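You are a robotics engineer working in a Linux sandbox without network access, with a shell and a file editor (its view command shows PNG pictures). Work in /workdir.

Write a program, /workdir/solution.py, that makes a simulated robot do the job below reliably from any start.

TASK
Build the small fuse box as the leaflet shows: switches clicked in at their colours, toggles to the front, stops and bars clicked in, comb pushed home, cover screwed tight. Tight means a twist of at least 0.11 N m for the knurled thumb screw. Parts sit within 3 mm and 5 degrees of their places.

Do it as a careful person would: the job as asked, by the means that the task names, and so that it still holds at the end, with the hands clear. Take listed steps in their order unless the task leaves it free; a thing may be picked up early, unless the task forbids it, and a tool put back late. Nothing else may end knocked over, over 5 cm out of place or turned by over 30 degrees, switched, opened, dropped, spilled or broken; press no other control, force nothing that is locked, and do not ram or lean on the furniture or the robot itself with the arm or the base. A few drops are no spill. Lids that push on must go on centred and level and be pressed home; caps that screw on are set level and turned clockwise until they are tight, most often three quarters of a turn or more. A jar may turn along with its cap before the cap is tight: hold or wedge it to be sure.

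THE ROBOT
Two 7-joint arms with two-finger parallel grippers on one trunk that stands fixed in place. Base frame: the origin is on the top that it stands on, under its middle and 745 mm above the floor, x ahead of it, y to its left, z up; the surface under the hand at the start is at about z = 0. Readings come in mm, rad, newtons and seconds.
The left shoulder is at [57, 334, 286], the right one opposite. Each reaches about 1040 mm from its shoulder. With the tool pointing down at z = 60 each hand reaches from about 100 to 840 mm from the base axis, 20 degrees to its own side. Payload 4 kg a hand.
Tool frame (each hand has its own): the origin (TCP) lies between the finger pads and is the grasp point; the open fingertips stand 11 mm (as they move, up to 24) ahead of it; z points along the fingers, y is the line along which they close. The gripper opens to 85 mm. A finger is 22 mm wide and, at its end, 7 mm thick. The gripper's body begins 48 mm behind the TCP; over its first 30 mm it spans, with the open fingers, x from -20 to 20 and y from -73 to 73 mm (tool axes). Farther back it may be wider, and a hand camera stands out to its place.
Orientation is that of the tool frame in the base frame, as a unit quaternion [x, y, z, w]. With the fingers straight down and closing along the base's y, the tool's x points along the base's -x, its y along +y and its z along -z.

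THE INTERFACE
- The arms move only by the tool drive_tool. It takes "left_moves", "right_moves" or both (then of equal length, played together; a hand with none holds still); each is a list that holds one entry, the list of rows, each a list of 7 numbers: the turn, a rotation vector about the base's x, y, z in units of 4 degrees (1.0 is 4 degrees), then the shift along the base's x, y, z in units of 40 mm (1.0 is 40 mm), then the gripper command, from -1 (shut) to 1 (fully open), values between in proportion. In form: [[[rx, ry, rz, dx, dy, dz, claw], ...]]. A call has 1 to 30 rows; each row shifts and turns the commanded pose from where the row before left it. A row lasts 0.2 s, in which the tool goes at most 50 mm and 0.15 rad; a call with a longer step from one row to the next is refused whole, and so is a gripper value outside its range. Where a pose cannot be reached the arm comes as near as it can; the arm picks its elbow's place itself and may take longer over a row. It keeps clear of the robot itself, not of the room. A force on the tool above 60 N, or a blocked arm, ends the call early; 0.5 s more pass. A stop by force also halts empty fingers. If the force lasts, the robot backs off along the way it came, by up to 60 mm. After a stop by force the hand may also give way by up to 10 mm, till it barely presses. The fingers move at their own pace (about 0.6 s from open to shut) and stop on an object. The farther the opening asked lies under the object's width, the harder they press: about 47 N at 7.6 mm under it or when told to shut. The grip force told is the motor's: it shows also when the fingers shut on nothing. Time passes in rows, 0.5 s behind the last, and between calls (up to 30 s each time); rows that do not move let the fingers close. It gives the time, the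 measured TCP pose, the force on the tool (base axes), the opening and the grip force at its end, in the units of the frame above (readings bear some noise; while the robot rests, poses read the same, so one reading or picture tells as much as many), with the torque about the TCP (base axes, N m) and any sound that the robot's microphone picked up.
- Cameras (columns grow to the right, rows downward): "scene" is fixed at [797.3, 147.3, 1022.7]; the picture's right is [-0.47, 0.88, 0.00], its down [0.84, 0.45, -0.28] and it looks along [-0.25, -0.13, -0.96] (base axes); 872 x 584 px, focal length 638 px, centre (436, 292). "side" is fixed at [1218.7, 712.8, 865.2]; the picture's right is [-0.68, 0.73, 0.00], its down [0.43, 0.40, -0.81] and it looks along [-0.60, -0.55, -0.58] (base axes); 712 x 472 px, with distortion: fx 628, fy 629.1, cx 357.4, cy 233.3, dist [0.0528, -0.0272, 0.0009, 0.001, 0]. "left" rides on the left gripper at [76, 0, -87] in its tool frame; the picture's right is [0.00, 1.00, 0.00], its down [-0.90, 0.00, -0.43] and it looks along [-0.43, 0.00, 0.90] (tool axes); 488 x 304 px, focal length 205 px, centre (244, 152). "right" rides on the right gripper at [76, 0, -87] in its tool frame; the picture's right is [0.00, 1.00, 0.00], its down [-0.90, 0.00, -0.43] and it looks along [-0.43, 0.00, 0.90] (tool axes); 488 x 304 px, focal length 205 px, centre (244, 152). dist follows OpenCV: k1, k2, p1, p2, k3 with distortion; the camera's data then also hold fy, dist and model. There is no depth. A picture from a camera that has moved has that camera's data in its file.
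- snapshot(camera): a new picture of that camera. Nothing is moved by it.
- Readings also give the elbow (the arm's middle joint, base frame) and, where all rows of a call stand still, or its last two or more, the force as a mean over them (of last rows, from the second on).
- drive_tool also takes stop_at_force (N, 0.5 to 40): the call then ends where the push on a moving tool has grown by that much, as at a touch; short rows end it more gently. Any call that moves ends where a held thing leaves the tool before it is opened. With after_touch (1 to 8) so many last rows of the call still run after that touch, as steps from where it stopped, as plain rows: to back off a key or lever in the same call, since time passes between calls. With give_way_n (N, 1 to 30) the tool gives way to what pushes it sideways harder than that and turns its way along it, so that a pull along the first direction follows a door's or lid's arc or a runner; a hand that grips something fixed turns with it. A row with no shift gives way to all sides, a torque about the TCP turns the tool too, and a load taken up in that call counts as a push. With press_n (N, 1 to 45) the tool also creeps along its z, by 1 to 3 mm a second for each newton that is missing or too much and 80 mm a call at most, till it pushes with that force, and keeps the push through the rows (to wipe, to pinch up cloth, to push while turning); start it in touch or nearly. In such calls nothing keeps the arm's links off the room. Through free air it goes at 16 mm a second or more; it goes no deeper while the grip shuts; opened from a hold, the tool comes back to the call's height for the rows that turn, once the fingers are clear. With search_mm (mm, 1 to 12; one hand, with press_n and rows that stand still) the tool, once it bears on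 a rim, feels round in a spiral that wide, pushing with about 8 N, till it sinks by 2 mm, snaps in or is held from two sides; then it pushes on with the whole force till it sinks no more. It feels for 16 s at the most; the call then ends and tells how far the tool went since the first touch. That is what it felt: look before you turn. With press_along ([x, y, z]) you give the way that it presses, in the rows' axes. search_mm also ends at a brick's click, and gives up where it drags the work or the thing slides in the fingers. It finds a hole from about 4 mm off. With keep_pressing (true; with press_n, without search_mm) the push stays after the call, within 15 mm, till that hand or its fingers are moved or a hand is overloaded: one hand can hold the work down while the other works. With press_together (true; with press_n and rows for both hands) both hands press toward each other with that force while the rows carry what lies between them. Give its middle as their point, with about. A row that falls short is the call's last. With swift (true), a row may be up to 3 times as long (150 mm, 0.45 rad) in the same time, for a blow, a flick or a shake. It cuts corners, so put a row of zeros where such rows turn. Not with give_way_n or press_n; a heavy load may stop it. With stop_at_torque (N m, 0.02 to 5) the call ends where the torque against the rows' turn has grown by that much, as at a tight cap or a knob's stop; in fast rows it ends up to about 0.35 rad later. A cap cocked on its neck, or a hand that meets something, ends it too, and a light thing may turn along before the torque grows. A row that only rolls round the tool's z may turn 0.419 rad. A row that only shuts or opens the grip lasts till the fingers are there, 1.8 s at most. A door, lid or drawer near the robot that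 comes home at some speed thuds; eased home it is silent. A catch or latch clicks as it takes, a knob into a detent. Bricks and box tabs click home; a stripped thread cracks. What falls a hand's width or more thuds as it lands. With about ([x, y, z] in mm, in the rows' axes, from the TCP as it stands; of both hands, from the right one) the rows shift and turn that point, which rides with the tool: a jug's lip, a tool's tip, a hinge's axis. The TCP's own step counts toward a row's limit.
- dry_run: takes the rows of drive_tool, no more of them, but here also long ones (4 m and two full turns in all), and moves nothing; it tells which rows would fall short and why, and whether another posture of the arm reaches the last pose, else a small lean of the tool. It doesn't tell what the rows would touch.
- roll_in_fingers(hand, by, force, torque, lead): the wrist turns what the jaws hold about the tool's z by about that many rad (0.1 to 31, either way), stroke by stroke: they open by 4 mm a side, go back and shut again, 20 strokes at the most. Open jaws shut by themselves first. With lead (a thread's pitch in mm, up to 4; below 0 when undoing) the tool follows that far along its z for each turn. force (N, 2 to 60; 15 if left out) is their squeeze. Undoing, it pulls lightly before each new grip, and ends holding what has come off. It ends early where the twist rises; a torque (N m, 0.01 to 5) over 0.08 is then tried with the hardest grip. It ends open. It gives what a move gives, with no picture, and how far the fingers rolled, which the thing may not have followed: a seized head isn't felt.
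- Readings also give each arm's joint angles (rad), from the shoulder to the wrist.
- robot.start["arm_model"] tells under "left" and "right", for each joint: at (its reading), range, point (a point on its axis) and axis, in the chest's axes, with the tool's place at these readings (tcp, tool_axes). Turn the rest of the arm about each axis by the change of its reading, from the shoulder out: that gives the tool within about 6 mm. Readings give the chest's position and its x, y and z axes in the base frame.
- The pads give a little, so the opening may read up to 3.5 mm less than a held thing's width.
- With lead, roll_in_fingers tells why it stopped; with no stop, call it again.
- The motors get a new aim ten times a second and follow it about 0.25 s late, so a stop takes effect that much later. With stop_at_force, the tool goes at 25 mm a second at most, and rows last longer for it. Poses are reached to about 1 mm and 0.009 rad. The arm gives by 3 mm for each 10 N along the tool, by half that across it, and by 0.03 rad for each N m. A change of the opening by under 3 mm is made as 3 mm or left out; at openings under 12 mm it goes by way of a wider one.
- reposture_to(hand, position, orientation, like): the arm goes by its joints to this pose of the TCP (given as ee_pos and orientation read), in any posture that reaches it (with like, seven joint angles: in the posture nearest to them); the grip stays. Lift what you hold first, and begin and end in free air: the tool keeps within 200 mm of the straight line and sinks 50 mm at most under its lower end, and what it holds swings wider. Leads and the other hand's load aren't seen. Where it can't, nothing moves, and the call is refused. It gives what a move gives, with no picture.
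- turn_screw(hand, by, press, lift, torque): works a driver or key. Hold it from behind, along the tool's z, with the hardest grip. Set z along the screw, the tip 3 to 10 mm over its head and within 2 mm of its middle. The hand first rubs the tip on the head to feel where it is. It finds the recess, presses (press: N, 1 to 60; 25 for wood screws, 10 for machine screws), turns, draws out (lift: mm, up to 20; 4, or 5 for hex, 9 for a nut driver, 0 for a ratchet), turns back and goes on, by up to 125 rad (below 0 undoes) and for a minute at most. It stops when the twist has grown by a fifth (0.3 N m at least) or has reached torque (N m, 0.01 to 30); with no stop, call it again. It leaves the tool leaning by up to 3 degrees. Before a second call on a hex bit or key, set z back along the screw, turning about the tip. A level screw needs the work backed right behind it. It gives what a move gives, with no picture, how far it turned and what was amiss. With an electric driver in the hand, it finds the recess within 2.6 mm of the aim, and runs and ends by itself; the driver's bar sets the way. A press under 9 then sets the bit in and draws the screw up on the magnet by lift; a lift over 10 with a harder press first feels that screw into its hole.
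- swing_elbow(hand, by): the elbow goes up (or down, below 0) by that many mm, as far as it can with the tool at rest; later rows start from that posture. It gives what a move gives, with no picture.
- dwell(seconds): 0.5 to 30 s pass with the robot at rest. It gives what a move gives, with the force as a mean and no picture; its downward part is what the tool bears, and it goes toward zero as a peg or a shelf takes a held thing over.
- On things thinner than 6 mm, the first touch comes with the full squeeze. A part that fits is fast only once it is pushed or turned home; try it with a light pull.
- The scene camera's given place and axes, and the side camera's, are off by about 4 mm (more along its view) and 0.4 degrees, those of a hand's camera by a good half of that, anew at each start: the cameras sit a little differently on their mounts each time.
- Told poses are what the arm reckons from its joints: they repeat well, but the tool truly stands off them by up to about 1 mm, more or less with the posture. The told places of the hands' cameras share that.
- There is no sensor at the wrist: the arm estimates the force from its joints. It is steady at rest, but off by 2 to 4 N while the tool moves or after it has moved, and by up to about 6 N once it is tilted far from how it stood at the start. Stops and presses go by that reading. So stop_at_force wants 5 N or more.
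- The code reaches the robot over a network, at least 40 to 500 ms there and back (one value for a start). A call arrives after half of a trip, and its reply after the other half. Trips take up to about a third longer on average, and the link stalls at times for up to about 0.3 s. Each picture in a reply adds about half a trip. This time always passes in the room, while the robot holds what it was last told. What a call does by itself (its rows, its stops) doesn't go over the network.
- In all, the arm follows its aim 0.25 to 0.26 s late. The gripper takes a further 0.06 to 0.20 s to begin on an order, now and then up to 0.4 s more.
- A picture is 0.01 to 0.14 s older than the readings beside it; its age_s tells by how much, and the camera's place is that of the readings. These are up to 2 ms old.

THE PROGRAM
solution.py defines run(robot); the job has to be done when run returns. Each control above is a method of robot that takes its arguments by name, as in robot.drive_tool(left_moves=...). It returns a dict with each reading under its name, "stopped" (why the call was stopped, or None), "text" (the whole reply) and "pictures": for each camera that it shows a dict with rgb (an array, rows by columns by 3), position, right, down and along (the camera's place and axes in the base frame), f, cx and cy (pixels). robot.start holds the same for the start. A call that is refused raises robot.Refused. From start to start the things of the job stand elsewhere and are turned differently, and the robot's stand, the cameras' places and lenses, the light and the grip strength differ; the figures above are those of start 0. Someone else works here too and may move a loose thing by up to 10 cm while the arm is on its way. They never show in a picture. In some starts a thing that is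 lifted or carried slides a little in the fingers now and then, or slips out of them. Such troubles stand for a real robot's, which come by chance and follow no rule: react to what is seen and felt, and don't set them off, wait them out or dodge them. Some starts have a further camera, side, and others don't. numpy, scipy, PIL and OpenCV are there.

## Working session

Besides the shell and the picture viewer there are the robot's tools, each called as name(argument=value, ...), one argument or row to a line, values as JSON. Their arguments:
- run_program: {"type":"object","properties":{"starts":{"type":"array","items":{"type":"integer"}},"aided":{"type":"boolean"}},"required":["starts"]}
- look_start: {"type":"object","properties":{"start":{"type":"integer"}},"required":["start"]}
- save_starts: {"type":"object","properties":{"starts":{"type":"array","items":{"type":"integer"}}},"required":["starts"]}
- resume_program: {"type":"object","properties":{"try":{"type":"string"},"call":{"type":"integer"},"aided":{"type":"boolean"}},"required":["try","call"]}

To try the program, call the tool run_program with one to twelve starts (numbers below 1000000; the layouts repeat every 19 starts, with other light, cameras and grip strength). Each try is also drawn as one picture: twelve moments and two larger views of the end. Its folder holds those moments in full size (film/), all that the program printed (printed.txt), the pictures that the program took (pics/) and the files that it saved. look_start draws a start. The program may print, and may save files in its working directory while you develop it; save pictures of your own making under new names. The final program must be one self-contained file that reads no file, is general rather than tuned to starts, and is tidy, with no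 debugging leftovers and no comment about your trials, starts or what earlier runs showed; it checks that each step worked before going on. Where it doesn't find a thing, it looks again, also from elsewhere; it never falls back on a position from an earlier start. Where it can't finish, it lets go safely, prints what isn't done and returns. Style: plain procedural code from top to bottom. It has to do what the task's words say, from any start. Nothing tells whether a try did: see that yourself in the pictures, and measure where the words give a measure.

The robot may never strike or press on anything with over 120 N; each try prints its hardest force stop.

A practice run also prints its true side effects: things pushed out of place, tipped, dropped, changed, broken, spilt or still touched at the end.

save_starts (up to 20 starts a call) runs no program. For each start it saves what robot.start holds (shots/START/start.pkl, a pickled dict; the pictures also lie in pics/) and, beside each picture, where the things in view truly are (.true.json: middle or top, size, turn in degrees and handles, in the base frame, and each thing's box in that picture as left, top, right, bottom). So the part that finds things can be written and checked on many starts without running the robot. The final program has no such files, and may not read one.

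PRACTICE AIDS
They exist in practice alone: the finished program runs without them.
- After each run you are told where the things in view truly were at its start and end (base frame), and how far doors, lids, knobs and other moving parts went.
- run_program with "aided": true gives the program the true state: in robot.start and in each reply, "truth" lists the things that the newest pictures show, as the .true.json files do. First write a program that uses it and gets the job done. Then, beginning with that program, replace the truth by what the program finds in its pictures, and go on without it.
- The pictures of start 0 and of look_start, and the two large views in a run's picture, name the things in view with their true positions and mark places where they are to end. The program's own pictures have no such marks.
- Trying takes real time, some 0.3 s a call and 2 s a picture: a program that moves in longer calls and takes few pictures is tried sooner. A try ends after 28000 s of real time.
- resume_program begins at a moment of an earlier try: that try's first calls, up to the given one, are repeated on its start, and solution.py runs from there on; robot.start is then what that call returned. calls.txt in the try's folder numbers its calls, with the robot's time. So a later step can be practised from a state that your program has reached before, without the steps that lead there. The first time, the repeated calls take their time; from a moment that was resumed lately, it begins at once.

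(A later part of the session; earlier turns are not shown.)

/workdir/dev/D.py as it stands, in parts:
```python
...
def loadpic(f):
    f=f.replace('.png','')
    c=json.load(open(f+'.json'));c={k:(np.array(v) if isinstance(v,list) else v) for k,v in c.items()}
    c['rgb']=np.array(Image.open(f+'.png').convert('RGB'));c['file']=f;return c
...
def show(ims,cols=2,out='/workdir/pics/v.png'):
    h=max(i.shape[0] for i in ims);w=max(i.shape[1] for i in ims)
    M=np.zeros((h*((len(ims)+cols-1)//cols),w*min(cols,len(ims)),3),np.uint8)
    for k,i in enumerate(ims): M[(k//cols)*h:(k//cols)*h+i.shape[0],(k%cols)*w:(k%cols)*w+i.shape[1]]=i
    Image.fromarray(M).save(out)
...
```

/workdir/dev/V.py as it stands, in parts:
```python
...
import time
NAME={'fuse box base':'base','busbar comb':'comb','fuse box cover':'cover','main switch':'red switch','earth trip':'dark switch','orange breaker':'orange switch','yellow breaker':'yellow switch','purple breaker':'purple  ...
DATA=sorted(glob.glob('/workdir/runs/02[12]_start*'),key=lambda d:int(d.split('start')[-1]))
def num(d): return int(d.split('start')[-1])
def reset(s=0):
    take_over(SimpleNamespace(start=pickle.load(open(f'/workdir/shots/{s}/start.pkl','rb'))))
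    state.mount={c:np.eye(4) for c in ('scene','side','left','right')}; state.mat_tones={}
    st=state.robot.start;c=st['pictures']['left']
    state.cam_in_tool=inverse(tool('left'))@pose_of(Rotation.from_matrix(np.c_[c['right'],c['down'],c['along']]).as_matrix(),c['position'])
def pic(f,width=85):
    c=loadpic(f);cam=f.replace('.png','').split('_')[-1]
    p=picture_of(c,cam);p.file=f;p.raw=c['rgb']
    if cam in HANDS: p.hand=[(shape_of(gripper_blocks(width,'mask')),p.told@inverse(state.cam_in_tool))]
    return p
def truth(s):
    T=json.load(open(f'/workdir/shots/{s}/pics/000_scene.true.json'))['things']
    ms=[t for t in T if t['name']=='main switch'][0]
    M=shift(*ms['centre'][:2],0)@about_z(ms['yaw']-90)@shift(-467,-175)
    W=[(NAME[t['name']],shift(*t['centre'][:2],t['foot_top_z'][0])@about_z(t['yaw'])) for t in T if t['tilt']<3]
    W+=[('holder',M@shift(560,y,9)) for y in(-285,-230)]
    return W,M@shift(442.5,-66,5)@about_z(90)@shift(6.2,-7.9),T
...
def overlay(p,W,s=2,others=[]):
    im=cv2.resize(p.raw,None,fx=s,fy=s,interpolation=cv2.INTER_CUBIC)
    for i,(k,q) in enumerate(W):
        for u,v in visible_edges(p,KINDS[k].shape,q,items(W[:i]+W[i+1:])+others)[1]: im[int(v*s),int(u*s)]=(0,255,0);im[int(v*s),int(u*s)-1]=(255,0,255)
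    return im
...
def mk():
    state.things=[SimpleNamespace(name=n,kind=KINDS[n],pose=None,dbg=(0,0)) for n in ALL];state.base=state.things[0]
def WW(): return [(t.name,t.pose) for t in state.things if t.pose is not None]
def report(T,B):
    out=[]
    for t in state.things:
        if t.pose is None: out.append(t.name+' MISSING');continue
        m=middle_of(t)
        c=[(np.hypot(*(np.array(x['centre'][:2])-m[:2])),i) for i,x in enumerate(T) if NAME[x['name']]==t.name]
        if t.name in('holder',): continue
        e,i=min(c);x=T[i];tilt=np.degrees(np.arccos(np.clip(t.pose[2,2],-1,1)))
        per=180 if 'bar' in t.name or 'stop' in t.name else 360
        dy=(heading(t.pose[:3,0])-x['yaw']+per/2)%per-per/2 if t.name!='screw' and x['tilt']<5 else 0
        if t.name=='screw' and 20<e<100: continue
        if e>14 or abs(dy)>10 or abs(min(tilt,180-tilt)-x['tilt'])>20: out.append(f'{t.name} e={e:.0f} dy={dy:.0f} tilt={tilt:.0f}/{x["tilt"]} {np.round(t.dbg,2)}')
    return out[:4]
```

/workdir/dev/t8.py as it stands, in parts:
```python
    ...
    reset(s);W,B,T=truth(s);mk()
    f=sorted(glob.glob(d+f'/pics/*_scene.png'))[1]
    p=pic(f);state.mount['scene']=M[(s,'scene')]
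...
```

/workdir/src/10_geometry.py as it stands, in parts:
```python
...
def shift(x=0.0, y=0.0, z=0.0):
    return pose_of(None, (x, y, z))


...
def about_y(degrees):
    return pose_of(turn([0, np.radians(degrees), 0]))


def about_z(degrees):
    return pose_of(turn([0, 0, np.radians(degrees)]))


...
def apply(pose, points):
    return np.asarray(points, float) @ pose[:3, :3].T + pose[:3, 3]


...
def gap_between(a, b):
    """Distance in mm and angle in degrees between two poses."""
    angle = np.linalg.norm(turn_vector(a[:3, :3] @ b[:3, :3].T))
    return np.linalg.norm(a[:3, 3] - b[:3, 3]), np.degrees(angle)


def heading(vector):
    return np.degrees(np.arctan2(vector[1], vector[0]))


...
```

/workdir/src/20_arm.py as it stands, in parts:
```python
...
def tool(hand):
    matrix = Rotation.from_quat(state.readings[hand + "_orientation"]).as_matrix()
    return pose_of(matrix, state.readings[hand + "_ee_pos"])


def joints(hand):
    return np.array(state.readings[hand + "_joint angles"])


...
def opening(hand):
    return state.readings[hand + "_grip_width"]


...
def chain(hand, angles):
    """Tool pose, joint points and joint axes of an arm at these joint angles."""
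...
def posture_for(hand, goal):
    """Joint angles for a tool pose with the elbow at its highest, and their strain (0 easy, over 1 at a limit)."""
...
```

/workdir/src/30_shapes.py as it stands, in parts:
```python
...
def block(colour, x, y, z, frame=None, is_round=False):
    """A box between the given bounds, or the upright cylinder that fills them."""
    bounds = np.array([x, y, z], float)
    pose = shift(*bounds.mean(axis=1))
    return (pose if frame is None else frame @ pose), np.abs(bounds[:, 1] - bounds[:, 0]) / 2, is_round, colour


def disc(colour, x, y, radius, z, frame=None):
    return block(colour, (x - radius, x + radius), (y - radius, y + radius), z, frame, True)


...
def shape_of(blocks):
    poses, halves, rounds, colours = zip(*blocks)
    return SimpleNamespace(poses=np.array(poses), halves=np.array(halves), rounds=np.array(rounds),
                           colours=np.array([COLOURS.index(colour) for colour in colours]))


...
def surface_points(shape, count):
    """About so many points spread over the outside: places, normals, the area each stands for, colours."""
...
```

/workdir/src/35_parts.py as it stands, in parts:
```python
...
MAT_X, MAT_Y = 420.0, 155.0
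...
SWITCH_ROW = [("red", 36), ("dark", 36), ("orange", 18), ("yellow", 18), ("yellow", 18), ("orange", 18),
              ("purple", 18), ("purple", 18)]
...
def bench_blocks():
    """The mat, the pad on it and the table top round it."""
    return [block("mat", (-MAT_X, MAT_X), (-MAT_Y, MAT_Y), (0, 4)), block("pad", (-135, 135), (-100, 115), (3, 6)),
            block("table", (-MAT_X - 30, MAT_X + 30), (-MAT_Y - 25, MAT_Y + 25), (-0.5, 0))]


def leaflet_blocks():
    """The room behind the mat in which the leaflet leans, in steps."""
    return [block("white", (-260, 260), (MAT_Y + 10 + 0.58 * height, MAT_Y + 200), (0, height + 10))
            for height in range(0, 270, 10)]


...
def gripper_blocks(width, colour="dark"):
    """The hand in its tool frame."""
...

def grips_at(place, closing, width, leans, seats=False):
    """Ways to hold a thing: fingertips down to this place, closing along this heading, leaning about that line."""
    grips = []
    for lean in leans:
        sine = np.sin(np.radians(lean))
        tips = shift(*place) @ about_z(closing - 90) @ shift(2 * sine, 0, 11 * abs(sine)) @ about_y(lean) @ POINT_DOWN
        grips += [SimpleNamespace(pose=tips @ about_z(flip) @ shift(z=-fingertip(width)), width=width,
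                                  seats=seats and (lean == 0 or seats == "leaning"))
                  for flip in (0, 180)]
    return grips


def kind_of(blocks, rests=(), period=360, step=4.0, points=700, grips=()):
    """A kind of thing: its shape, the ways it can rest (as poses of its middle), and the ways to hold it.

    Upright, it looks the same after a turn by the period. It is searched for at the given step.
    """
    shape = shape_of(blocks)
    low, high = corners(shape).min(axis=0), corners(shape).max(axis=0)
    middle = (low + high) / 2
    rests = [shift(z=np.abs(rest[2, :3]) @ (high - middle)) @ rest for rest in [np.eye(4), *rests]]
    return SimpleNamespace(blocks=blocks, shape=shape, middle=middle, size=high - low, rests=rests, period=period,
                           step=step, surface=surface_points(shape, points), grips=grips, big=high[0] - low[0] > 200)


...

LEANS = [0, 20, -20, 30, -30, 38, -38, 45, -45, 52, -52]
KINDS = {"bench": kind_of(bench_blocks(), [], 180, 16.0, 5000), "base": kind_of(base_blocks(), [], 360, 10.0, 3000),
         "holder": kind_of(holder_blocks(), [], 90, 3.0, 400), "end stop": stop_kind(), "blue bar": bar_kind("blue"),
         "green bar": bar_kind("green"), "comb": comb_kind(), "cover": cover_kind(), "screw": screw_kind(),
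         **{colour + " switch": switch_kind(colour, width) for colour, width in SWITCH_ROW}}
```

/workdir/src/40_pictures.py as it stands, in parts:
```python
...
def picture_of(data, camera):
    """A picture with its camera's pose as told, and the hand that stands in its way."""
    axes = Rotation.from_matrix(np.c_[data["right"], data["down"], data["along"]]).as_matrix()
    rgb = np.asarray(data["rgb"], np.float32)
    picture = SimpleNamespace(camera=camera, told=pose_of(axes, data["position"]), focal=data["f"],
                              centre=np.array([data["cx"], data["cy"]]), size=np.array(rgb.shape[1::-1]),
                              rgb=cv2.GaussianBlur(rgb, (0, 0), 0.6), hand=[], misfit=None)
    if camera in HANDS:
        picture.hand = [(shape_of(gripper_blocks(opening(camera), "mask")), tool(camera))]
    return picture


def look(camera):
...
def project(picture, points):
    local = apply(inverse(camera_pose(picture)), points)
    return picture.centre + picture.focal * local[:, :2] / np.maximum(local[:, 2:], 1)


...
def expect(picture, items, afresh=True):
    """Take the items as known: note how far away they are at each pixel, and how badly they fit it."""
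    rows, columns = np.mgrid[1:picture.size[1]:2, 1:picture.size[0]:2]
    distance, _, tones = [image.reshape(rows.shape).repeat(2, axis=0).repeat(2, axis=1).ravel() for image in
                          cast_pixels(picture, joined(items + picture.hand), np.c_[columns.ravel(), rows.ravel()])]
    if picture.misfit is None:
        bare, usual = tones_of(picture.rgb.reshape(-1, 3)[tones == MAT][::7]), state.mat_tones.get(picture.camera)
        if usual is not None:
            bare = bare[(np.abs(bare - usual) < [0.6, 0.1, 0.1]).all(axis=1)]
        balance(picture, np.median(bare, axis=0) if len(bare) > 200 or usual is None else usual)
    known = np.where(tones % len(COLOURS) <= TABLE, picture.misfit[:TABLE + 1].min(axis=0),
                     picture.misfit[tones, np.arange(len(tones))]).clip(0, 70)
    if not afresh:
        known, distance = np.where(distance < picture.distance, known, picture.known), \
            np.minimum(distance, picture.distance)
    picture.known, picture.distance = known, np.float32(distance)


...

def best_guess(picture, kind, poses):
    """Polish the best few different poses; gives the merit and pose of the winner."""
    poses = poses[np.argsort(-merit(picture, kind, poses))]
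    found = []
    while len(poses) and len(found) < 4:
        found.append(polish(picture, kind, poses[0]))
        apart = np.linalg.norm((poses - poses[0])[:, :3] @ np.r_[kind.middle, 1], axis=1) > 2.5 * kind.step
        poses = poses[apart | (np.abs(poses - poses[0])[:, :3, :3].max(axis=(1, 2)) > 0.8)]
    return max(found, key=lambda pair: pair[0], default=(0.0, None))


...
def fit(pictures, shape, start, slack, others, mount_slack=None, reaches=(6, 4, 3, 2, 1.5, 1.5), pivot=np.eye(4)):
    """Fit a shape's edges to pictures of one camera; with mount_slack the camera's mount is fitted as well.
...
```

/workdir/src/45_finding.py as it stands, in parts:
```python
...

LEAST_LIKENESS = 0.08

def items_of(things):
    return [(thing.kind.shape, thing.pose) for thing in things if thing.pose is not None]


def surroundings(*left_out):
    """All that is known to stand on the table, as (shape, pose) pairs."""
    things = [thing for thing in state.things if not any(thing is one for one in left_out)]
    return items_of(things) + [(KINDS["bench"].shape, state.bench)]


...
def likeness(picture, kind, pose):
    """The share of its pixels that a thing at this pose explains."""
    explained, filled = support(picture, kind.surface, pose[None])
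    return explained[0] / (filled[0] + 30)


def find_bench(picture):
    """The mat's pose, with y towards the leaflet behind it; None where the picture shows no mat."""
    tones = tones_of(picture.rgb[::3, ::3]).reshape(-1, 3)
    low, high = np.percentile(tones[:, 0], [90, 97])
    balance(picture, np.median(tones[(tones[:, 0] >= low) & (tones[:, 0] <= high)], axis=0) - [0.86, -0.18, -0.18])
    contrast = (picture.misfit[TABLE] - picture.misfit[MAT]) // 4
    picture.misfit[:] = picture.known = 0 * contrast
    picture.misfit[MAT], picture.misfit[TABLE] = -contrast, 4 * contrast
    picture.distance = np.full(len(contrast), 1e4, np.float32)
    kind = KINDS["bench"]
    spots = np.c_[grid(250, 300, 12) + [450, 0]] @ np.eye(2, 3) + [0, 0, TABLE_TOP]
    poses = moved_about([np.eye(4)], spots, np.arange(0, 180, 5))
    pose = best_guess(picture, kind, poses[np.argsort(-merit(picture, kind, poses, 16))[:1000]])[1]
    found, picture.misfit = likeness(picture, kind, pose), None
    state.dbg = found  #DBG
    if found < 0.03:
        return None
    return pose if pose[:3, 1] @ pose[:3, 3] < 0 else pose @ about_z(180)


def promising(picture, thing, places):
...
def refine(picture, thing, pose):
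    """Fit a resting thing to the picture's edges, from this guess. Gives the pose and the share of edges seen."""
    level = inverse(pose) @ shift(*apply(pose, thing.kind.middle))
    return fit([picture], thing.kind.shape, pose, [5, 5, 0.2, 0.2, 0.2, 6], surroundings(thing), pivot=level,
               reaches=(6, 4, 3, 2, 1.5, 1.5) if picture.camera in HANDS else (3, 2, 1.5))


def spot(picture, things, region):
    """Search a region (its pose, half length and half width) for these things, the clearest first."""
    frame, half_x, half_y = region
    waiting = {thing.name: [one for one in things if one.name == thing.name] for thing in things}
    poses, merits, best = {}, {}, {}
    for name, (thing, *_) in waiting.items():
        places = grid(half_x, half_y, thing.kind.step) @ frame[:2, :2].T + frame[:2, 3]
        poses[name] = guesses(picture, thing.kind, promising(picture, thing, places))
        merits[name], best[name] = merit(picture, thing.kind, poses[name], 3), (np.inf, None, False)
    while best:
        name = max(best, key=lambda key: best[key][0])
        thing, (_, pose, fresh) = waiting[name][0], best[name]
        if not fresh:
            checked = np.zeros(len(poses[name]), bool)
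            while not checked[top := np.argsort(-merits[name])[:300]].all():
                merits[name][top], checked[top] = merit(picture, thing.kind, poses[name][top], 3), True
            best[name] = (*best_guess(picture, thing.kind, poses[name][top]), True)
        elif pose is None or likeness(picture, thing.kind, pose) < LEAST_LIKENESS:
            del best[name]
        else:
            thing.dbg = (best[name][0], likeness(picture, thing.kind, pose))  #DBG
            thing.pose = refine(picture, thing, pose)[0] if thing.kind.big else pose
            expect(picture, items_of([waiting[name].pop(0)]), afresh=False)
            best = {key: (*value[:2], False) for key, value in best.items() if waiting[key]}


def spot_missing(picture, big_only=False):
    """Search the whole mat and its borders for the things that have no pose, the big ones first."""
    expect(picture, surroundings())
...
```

View /workdir/pics/v.png

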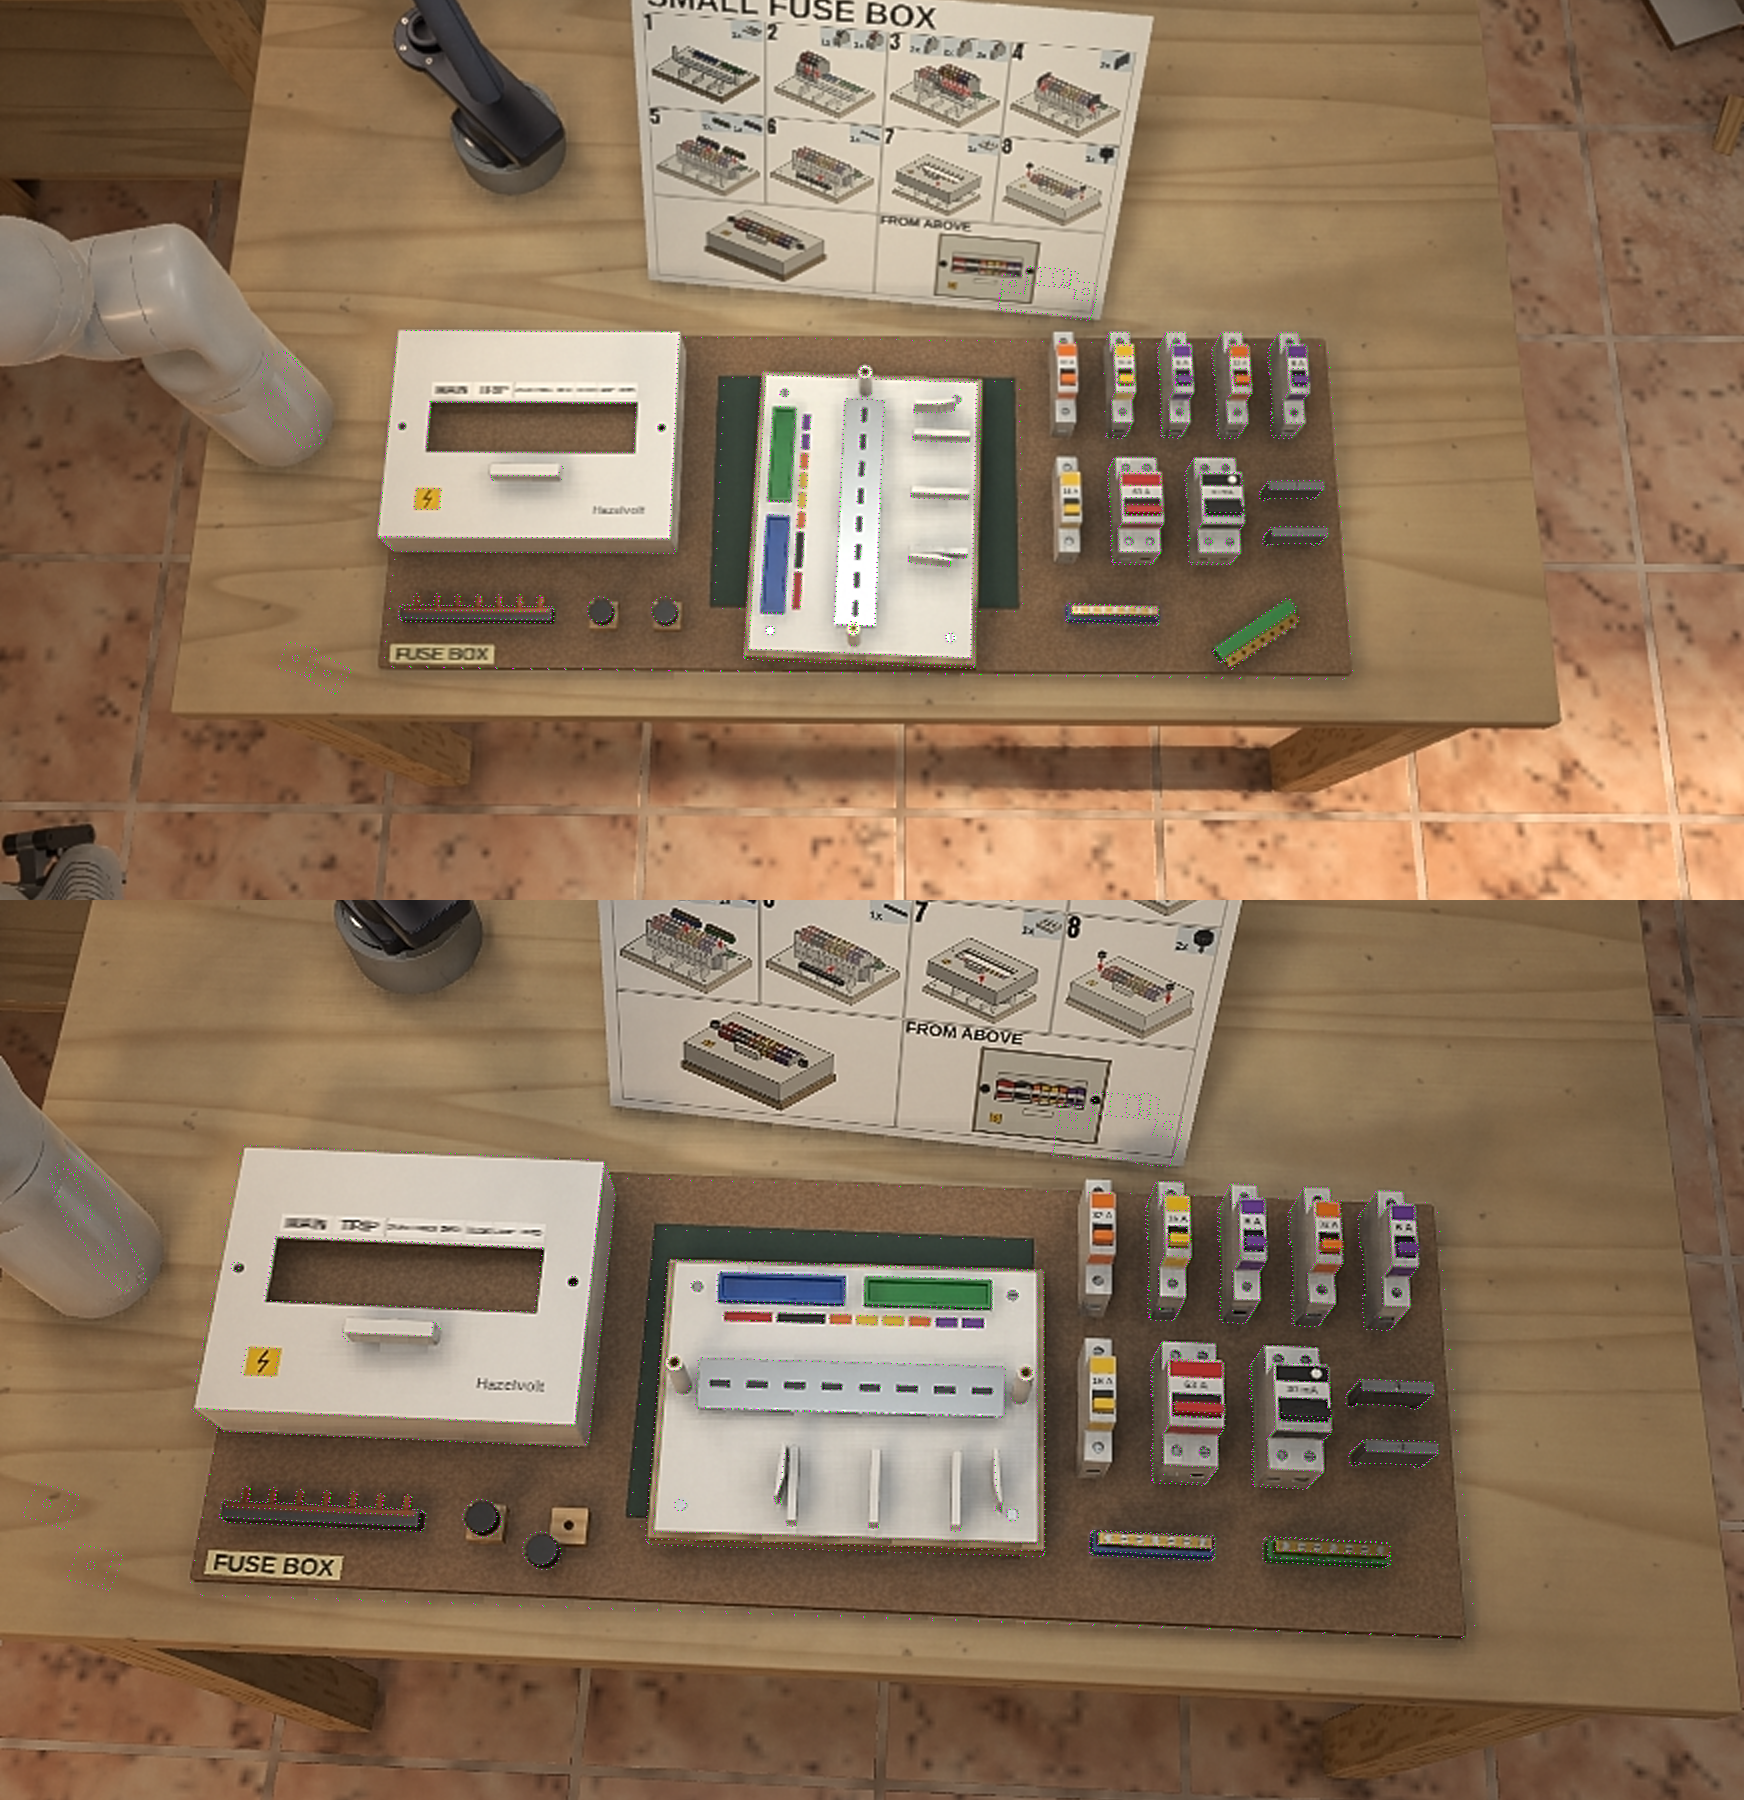

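```bash
cd /workdir; python - <<'E'
s=open('src/35_parts.py').read()
s=s.replace('''    return [block("white", (-260, 260), (MAT_Y + 10 + 0.58 * height, MAT_Y + 200), (0, height + 10))
            for height in range(0, 270, 10)]
''','''    return [block("mask", (-260, 260), (MAT_Y + 12 + 0.58 * height, MAT_Y + 200), (height, height + 15))
            for height in range(0, 270, 15)]
''')
s=s.replace('''def grips_at(''','''def arm_blocks(hand):
    """An arm as it stands, roughly, in the base frame."""
    pose, points, _ = chain(hand, joints(hand))
    ends, blocks = [*points[1::2], pose[:3, 3]], []
    for start, end in zip(ends, ends[1:]):
        way = end - start
        frame = shift(*start) @ about_z(heading(way)) @ about_y(heading([way[2], np.hypot(*way[:2])]))
        blocks.append(disc("mask", 0, 0, 70, (-50, np.linalg.norm(way) + 30), frame))
    return blocks


def grips_at(''')
s=s.replace('''    return SimpleNamespace(blocks=blocks, shape=shape, middle=middle, size=high - low, rests=rests, period=period,
                           step=step, surface=surface_points(shape, points), grips=grips, big=high[0] - low[0] > 200)
''','''    surface = surface_points(shape, points)
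    surface.areas *= np.where(np.isin(surface.colours, [COLOURS.index(colour) for colour, _ in SWITCH_ROW]), 2.5, 1)
    return SimpleNamespace(blocks=blocks, shape=shape, middle=middle, size=high - low, rests=rests, period=period,
                           step=step, surface=surface, grips=grips, big=high[0] - low[0] > 200)
''')
s=s.replace('''LEANS = [0,''','''LEAFLET = shape_of(leaflet_blocks())
LEANS = [0,''')
open('src/35_parts.py','w').write(s)

s=open('src/40_pictures.py').read()
s=s.replace('''        picture.hand = [(shape_of(gripper_blocks(opening(camera), "mask")), tool(camera))]
''','''        picture.hand = [(shape_of(gripper_blocks(opening(camera), "mask")), tool(camera))]
    else:
        picture.hand = [(shape_of(arm_blocks(hand)), np.eye(4)) for hand in HANDS]
''')
s=s.replace("and the hand that stands in its way","and the parts of the robot that stand in its way")
s=s.replace('''    known = np.where(tones % len(COLOURS) <= TABLE, picture.misfit[:TABLE + 1].min(axis=0),
                     picture.misfit[tones, np.arange(len(tones))]).clip(0, 70)
''','''    known = picture.misfit[tones, np.arange(len(tones))].clip(0, 70) * (tones % len(COLOURS) != MASK)
    ground = tones % len(COLOURS) <= TABLE
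    known[ground] = np.minimum(known, picture.misfit[:TABLE + 1].min(axis=0) + 15)[ground]
''')
open('src/40_pictures.py','w').write(s)

s=open('src/45_finding.py').read()
s=s.replace('''    return items_of(things) + [(KINDS["bench"].shape, state.bench)]
''','''    return items_of(things) + [(KINDS["bench"].shape, state.bench), (LEAFLET, state.bench)]
''')
s=s.replace('''    if found < 0.03:
        return None
    return pose if pose[:3, 1] @ pose[:3, 3] < 0 else pose @ about_z(180)
''','''    if found < 0.03:
        return None
    pose = pose if pose[:3, 1] @ pose[:3, 3] < 0 else pose @ about_z(180)
    return fit([picture], shape_of(bench_blocks()[:1]), pose, [10, 10, 0.1, 0.01, 0.01, 2], [], reaches=(8, 6, 4, 2))[0]
''')
s=s.replace('''            thing.dbg = (best[name][0], likeness(picture, thing.kind, pose))  #DBG
            thing.pose = refine(picture, thing, pose)[0] if thing.kind.big else pose
            expect(picture, items_of([waiting[name].pop(0)]), afresh=False)
''','''            pose, share = refine(picture, thing, pose)
            if share < LEAST_SHARE: state.rej.append((name, round(float(share), 2), round(float(likeness(picture, thing.kind, pose)), 2)))  #DBG
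            thing.dbg = (share, likeness(picture, thing.kind, pose))  #DBG
            if share > LEAST_SHARE:
                waiting[name].pop(0).pose = pose
                expect(picture, items_of([thing]), afresh=False)
            else:
                merits[name], poses[name] = [column[~alike(poses[name], pose, thing.kind)]
                                             for column in (merits[name], poses[name])]
                misses[name] += 1
                waiting[name] *= misses[name] < 4
''')
s=s.replace("poses, merits, best = {}, {}, {}","poses, merits, best, misses = {}, {}, {}, dict.fromkeys(waiting, 0)")
s=s.replace("LEAST_LIKENESS = 0.08","LEAST_LIKENESS, LEAST_SHARE = 0.1, 0.4\nstate.rej = []  #DBG")
open('src/45_finding.py','w').write(s)

s=open('src/40_pictures.py').read()
s=s.replace('''def best_guess(''','''def alike(poses, pose, kind):
    """Which poses differ little from this one."""
    near = np.linalg.norm((poses - pose)[:, :3] @ np.r_[kind.middle, 1], axis=1) < 2.5 * kind.step
    return near & (np.abs(poses - pose)[:, :3, :3].max(axis=(1, 2)) < 0.8)


def best_guess(''')
s=s.replace('''        apart = np.linalg.norm((poses - poses[0])[:, :3] @ np.r_[kind.middle, 1], axis=1) > 2.5 * kind.step
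        poses = poses[apart | (np.abs(poses - poses[0])[:, :3, :3].max(axis=(1, 2)) > 0.8)]
''','''        poses = poses[~alike(poses, poses[0], kind)]
''')
open('src/40_pictures.py','w').write(s)

s=open('dev/V.py').read()
s=s.replace('''    c=loadpic(f);cam=''','''    for h,sg in(('left',1),('right',-1)):
        state.readings[h+'_joint angles']=posture_for(h,shift(*state.arms[h].shoulder[:2])@about_z(sg*35)@shift(480,0,380)@about_z(sg*90)@POINT_DOWN)[0]
    c=loadpic(f);cam=''')
s=s.replace("if e>14 or","if e>22 or")
open('dev/V.py','w').write(s)
E
cat > dev/t6.py <<'E'
from V import *
ims=[]
for d in DATA:
    s=num(d)
    if len(sys.argv)>1 and str(s) not in sys.argv: continue
    reset(s);W,B,T=truth(s);mk();state.rej=[]
    p=pic(sorted(glob.glob(d+f'/pics/*_scene.png'))[1]);t=time.time()
    state.bench=find_bench(p);t1=time.time()
    spot_missing(p)
    print(s,np.round(gap_between(state.bench,B)),round(time.time()-t1),report(T,B),' '.join(f"{n[:5]} %.2f/%.2f"%min(t.dbg for t in state.things if t.name==n) for n in('base','cover','comb','end stop','screw','holder','blue bar','dark switch','yellow switch')),state.rej)
    ims.append(overlay(p,WW()+[('bench',state.bench)]))
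show([i[100:1000] for i in ims[:2]],1)
E
cat > dev/both.sh <<'E'
(python $1 0 1 2 3 4 5 6 > /tmp/a.txt 2>&1 &  python $1 7 9 13 14 16 18 27 > /tmp/b.txt 2>&1; wait); cat /tmp/a.txt /tmp/b.txt
E
sh dev/both.sh dev/t6.py
```

```text
0 [8. 0.] 13 ['screw e=481 dy=0 tilt=0/0 [0.88 0.08]'] base 0.81/0.57 cover 0.97/0.56 comb 0.97/0.32 end s 0.92/0.45 screw 0.74/0.20 holde 0.40/0.17 blue  1.00/0.29 dark  0.91/0.53 yello 0.96/0.35 [('screw', 0.0, 0.19), ('screw', 0.0, 0.19), ('screw', 0.0, 0.19)]
1 [6. 0.] 50 [] base 0.77/0.57 cover 1.00/0.63 comb 0.90/0.41 end s 0.91/0.44 screw 0.88/0.26 holde 0.43/0.16 blue  0.96/0.19 dark  0.89/0.54 yello 0.88/0.43 []
2 [5. 0.] 16 ['holder MISSING'] base 0.78/0.57 cover 0.97/0.59 comb 0.96/0.39 end s 0.86/0.47 screw 0.75/0.34 holde 0.04/0.17 blue  0.69/0.30 dark  0.85/0.54 yello 0.91/0.43 [('holder', 0.14, 0.17), ('holder', 0.12, 0.17), ('holder', 0.11, 0.17), ('holder', 0.04, 0.17)]
3 [13.  0.] 12 ['yellow switch MISSING', 'orange switch MISSING', 'holder MISSING', 'holder MISSING'] base 0.80/0.55 cover 0.99/0.58 comb 0.92/0.34 end s 0.95/0.42 screw 0.86/0.26 holde 0.00/0.00 blue  0.95/0.19 dark  0.89/0.51 yello 0.10/0.35 [('yellow switch', 0.1, 0.35), ('yellow switch', 0.11, 0.35), ('yellow switch', 0.1, 0.35), ('yellow switch', 0.1, 0.35), ('orange switch', 0.1, 0.32), ('orange switch', 0.1, 0.32), ('orange switch', 0.1, 0.32), ('orange switch', 0.1, 0.32), ('holder', 0.0, 0.19), ('holder', 0.0, 0.19), ('holder', 0.0, 0.19), ('holder', 0.0, 0.19)]
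4 [3. 0.] 45 ['screw e=10 dy=0 tilt=0/90 [0.57 0.15]'] base 0.80/0.56 cover 0.99/0.60 comb 0.88/0.34 end s 0.93/0.42 screw 0.57/0.15 holde 0.41/0.15 blue  0.93/0.20 dark  0.86/0.57 yello 0.90/0.42 [('blue bar', 0.13, 0.27), ('blue bar', 0.21, 0.27), ('holder', 0.34, 0.16), ('holder', 0.26, 0.16), ('holder', 0.3, 0.17)]
5 [10.  0.] 14 ['yellow switch MISSING', 'yellow switch MISSING', 'orange switch MISSING', 'screw e=489 dy=0 tilt=0/0 [0.59 0.34]'] base 0.85/0.56 cover 0.98/0.59 comb 0.99/0.37 end s 0.90/0.52 screw 0.59/0.34 holde 0.43/0.16 blue  0.94/0.54 dark  0.91/0.53 yello 0.00/0.00 [('yellow switch', 0.07, 0.4), ('yellow switch', 0.07, 0.4), ('yellow switch', 0.07, 0.4), ('yellow switch', 0.07, 0.4), ('orange switch', 0.08, 0.38), ('orange switch', 0.08, 0.38), ('orange switch', 0.08, 0.38), ('orange switch', 0.08, 0.38), ('holder', 0.35, 0.16)]
6 [7. 0.] 8 ['orange switch MISSING', 'yellow switch MISSING', 'yellow switch MISSING', 'orange switch MISSING'] base 0.80/0.56 cover 0.97/0.61 comb 0.95/0.35 end s 0.89/0.43 screw 0.70/0.28 holde 0.41/0.18 blue  0.98/0.40 dark  0.89/0.55 yello 0.00/0.00 [('yellow switch', 0.1, 0.43), ('yellow switch', 0.1, 0.43), ('yellow switch', 0.1, 0.43), ('yellow switch', 0.1, 0.43), ('purple switch', 0.09, 0.43), ('purple switch', 0.09, 0.43), ('purple switch', 0.09, 0.43), ('purple switch', 0.09, 0.43), ('orange switch', 0.09, 0.42), ('orange switch', 0.09, 0.42), ('orange switch', 0.09, 0.42), ('orange switch', 0.09, 0.42)]
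7 [11.  0.] 13 ['yellow switch MISSING', 'yellow switch MISSING', 'orange switch MISSING', 'screw e=473 dy=0 tilt=0/0 [0.65 0.3 ]'] base 0.74/0.54 cover 0.82/0.55 comb 0.96/0.33 end s 0.93/0.52 screw 0.65/0.30 holde 0.30/0.17 blue  0.98/0.30 dark  0.95/0.53 yello 0.00/0.00 [('yellow switch', 0.11, 0.49), ('yellow switch', 0.14, 0.48), ('orange switch', 0.16, 0.49), ('yellow switch', 0.14, 0.47), ('yellow switch', 0.14, 0.47), ('orange switch', 0.14, 0.47), ('orange switch', 0.12, 0.46), ('orange switch', 0.12, 0.46), ('holder', 0.37, 0.17), ('holder', 0.33, 0.16), ('holder', 0.3, 0.17), ('holder', 0.3, 0.17)]
9 [2. 0.] 16 ['yellow switch MISSING', 'orange switch MISSING', 'holder MISSING', 'holder MISSING'] base 0.76/0.53 cover 0.81/0.51 comb 0.97/0.36 end s 0.96/0.41 screw 0.74/0.35 holde 0.00/0.00 blue  0.86/0.33 dark  0.91/0.52 yello 0.10/0.37 [('yellow switch', 0.1, 0.37), ('yellow switch', 0.1, 0.37), ('yellow switch', 0.11, 0.37), ('yellow switch', 0.1, 0.37), ('orange switch', 0.1, 0.35), ('orange switch', 0.1, 0.35), ('orange switch', 0.11, 0.35), ('orange switch', 0.11, 0.35), ('holder', 0.0, 0.19), ('holder', 0.0, 0.19), ('holder', 0.0, 0.19), ('holder', 0.0, 0.19)]
13 [10.  0.] 31 [] base 0.81/0.57 cover 0.99/0.62 comb 0.91/0.38 end s 0.95/0.45 screw 0.71/0.26 holde 0.42/0.17 blue  0.94/0.23 dark  0.92/0.53 yello 0.93/0.40 [('holder', 0.33, 0.15), ('holder', 0.26, 0.16)]
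14 [5. 0.] 50 [] base 0.78/0.58 cover 0.98/0.60 comb 0.95/0.40 end s 0.96/0.46 screw 0.81/0.30 holde 0.43/0.17 blue  0.96/0.49 dark  0.84/0.52 yello 0.83/0.42 [('holder', 0.35, 0.16)]
16 [8. 0.] 51 [] base 0.81/0.59 cover 0.99/0.61 comb 0.89/0.42 end s 0.94/0.48 screw 0.68/0.29 holde 0.43/0.16 blue  0.98/0.45 dark  0.87/0.50 yello 0.88/0.45 []
18 [5. 0.] 8 ['orange switch MISSING', 'yellow switch MISSING', 'yellow switch MISSING', 'orange switch MISSING'] base 0.78/0.57 cover 0.98/0.59 comb 0.92/0.32 end s 0.23/0.51 screw 0.00/0.00 holde 0.43/0.17 blue  0.98/0.24 dark  0.92/0.53 yello 0.00/0.00 [('yellow switch', 0.07, 0.43), ('yellow switch', 0.07, 0.43), ('yellow switch', 0.12, 0.43), ('yellow switch', 0.12, 0.43), ('purple switch', 0.11, 0.43), ('purple switch', 0.12, 0.43), ('purple switch', 0.08, 0.43), ('purple switch', 0.12, 0.43), ('orange switch', 0.12, 0.42), ('orange switch', 0.12, 0.42), ('orange switch', 0.07, 0.42), ('orange switch', 0.11, 0.42), ('end stop', 0.25, 0.51), ('end stop', 0.23, 0.51), ('end stop', 0.23, 0.51), ('end stop', 0.23, 0.51), ('screw', 0.22, 0.38), ('screw', 0.2, 0.37), ('screw', 0.22, 0.37), ('screw', 0.21, 0.38)]
27 [3. 0.] 11 [] base 0.86/0.47 cover 1.00/0.57 comb 0.92/0.35 end s 0.94/0.40 screw 0.77/0.22 holde 0.53/0.17 blue  0.74/0.22 dark  0.92/0.54 yello 0.90/0.30 []
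```

```bash
cd /workdir; cat > dev/t8.py <<'E'
from V import *
ims=[]
for d in DATA:
    s=num(d)
    if str(s) not in sys.argv: continue
    reset(s);W,B,T=truth(s);mk()
    p=pic(sorted(glob.glob(d+f'/pics/*_scene.png'))[1]);t=time.time()
    state.bench=find_bench(p)
    expect(p,surroundings())
    g=COLOURS.index('grey')
    gain=(p.known-p.misfit[[g,g+len(COLOURS)]].min(0)).reshape(584,872)
    im=p.raw.copy()//2; im[...,1]+=np.uint8(gain.clip(0,60)*2)
    im[...,2][p.known.reshape(584,872)==0]=255
    cv2.polylines(im,[np.int32(project(p,apply(state.bench,[[a*510,b*185,20] for a,b in((1,1),(1,-1),(-1,-1),(-1,1))])))],True,(255,0,0))
    ims.append(im)
show(ims,2)
E
python dev/t8.py 1 6 18 16
```

```text
(no output)
```

View /workdir/pics/v.png

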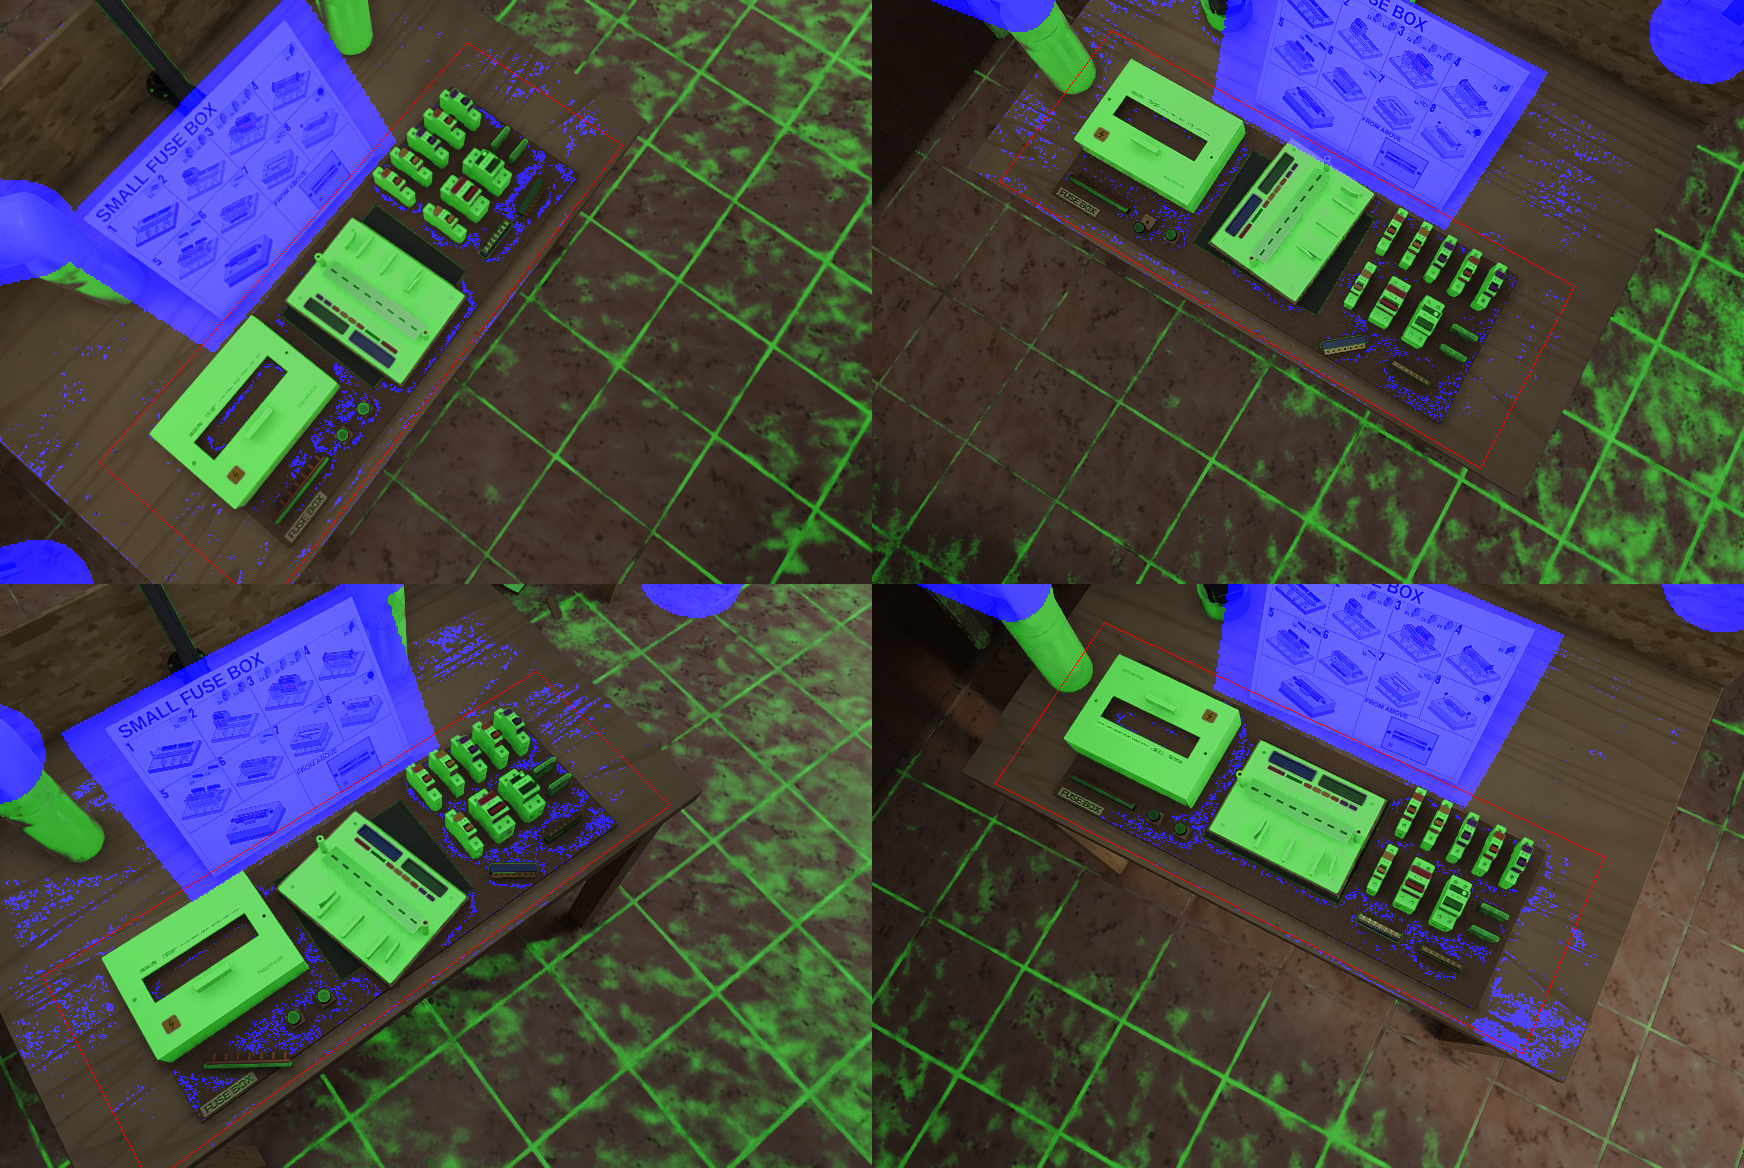

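```bash
cd /workdir; python - <<'E'
s=open('src/45_finding.py').read()
s=s.replace('''    return items_of(things) + [(KINDS["bench"].shape, state.bench), (LEAFLET, state.bench)]
''','''    pedestals = [(PEDESTAL, shift(*state.arms[hand].shoulder[:2])) for hand in HANDS]
    return items_of(things) + [(KINDS["bench"].shape, state.bench), (LEAFLET, state.bench)] + pedestals
''')
s=s.replace('''                merits[name], poses[name] = [column[~alike(poses[name], pose, thing.kind)]
                                             for column in (merits[name], poses[name])]
                misses[name] += 1
                waiting[name] *= misses[name] < 4
''','''                distance = picture.distance
                expect(picture, [(thing.kind.shape, pose)], afresh=False)
                picture.distance, misses[name] = distance, misses[name] + 1
                waiting[name] *= misses[name] < 4
''')
open('src/45_finding.py','w').write(s)
s=open('src/35_parts.py').read()
s=s.replace('''LEAFLET = shape_of(leaflet_blocks())
''','''LEAFLET, PEDESTAL = shape_of(leaflet_blocks()), shape_of([disc("mask", 0, 0, 55, (0, 400))])
''')
open('src/35_parts.py','w').write(s)
E
python -m cProfile -s tottime dev/t6.py 1 | head -22 | cut -c1-180
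```

```text
1 [6. 0.] 46 [] base 0.77/0.57 cover 1.00/0.63 comb 0.90/0.41 end s 0.91/0.44 screw 0.88/0.26 holde 0.43/0.16 blue  0.96/0.19 dark  0.89/0.54 yello 0.88/0.43 []
         2652335 function calls (2630517 primitive calls) in 47.983 seconds

   Ordered by: internal time

   ncalls  tottime  percall  cumtime  percall filename:lineno(function)
     8026   26.766    0.003   26.766    0.003 {method 'argsort' of 'numpy.ndarray' objects}
     7792   10.051    0.001   15.589    0.002 40_pictures.py:75(support)
    77175    2.861    0.000    2.861    0.000 {method 'take' of 'numpy.ndarray' objects}
    94956    1.301    0.000    1.301    0.000 {method 'reduce' of 'numpy.ufunc' objects}
        2    0.827    0.413   45.830   22.915 45_finding.py:71(spot)
       49    0.725    0.015    0.725    0.015 {method 'encode' of 'ImagingEncoder' objects}
      844    0.447    0.001    0.918    0.001 30_shapes.py:35(cast)
     1342    0.355    0.000    0.570    0.000 40_pictures.py:105(moved_about)
      344    0.321    0.001    1.329    0.004 40_pictures.py:33(cast_pixels)
    28252    0.309    0.000    0.309    0.000 {built-in method numpy._core._multiarray_umath.c_einsum}
     9318    0.299    0.000    0.376    0.000 _index_tricks_impl.py:344(__getitem__)
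       13    0.206    0.016    4.575    0.352 40_pictures.py:130(guesses)
     7392    0.179    0.000   11.889    0.002 40_pictures.py:99(merit)
    77160    0.171    0.000    0.171    0.000 {built-in method numpy.ascontiguousarray}
    27584    0.161    0.000    0.354    0.000 10_geometry.py:36(inverse)
       20    0.149    0.007    1.215    0.061 40_pictures.py:56(expect)
```

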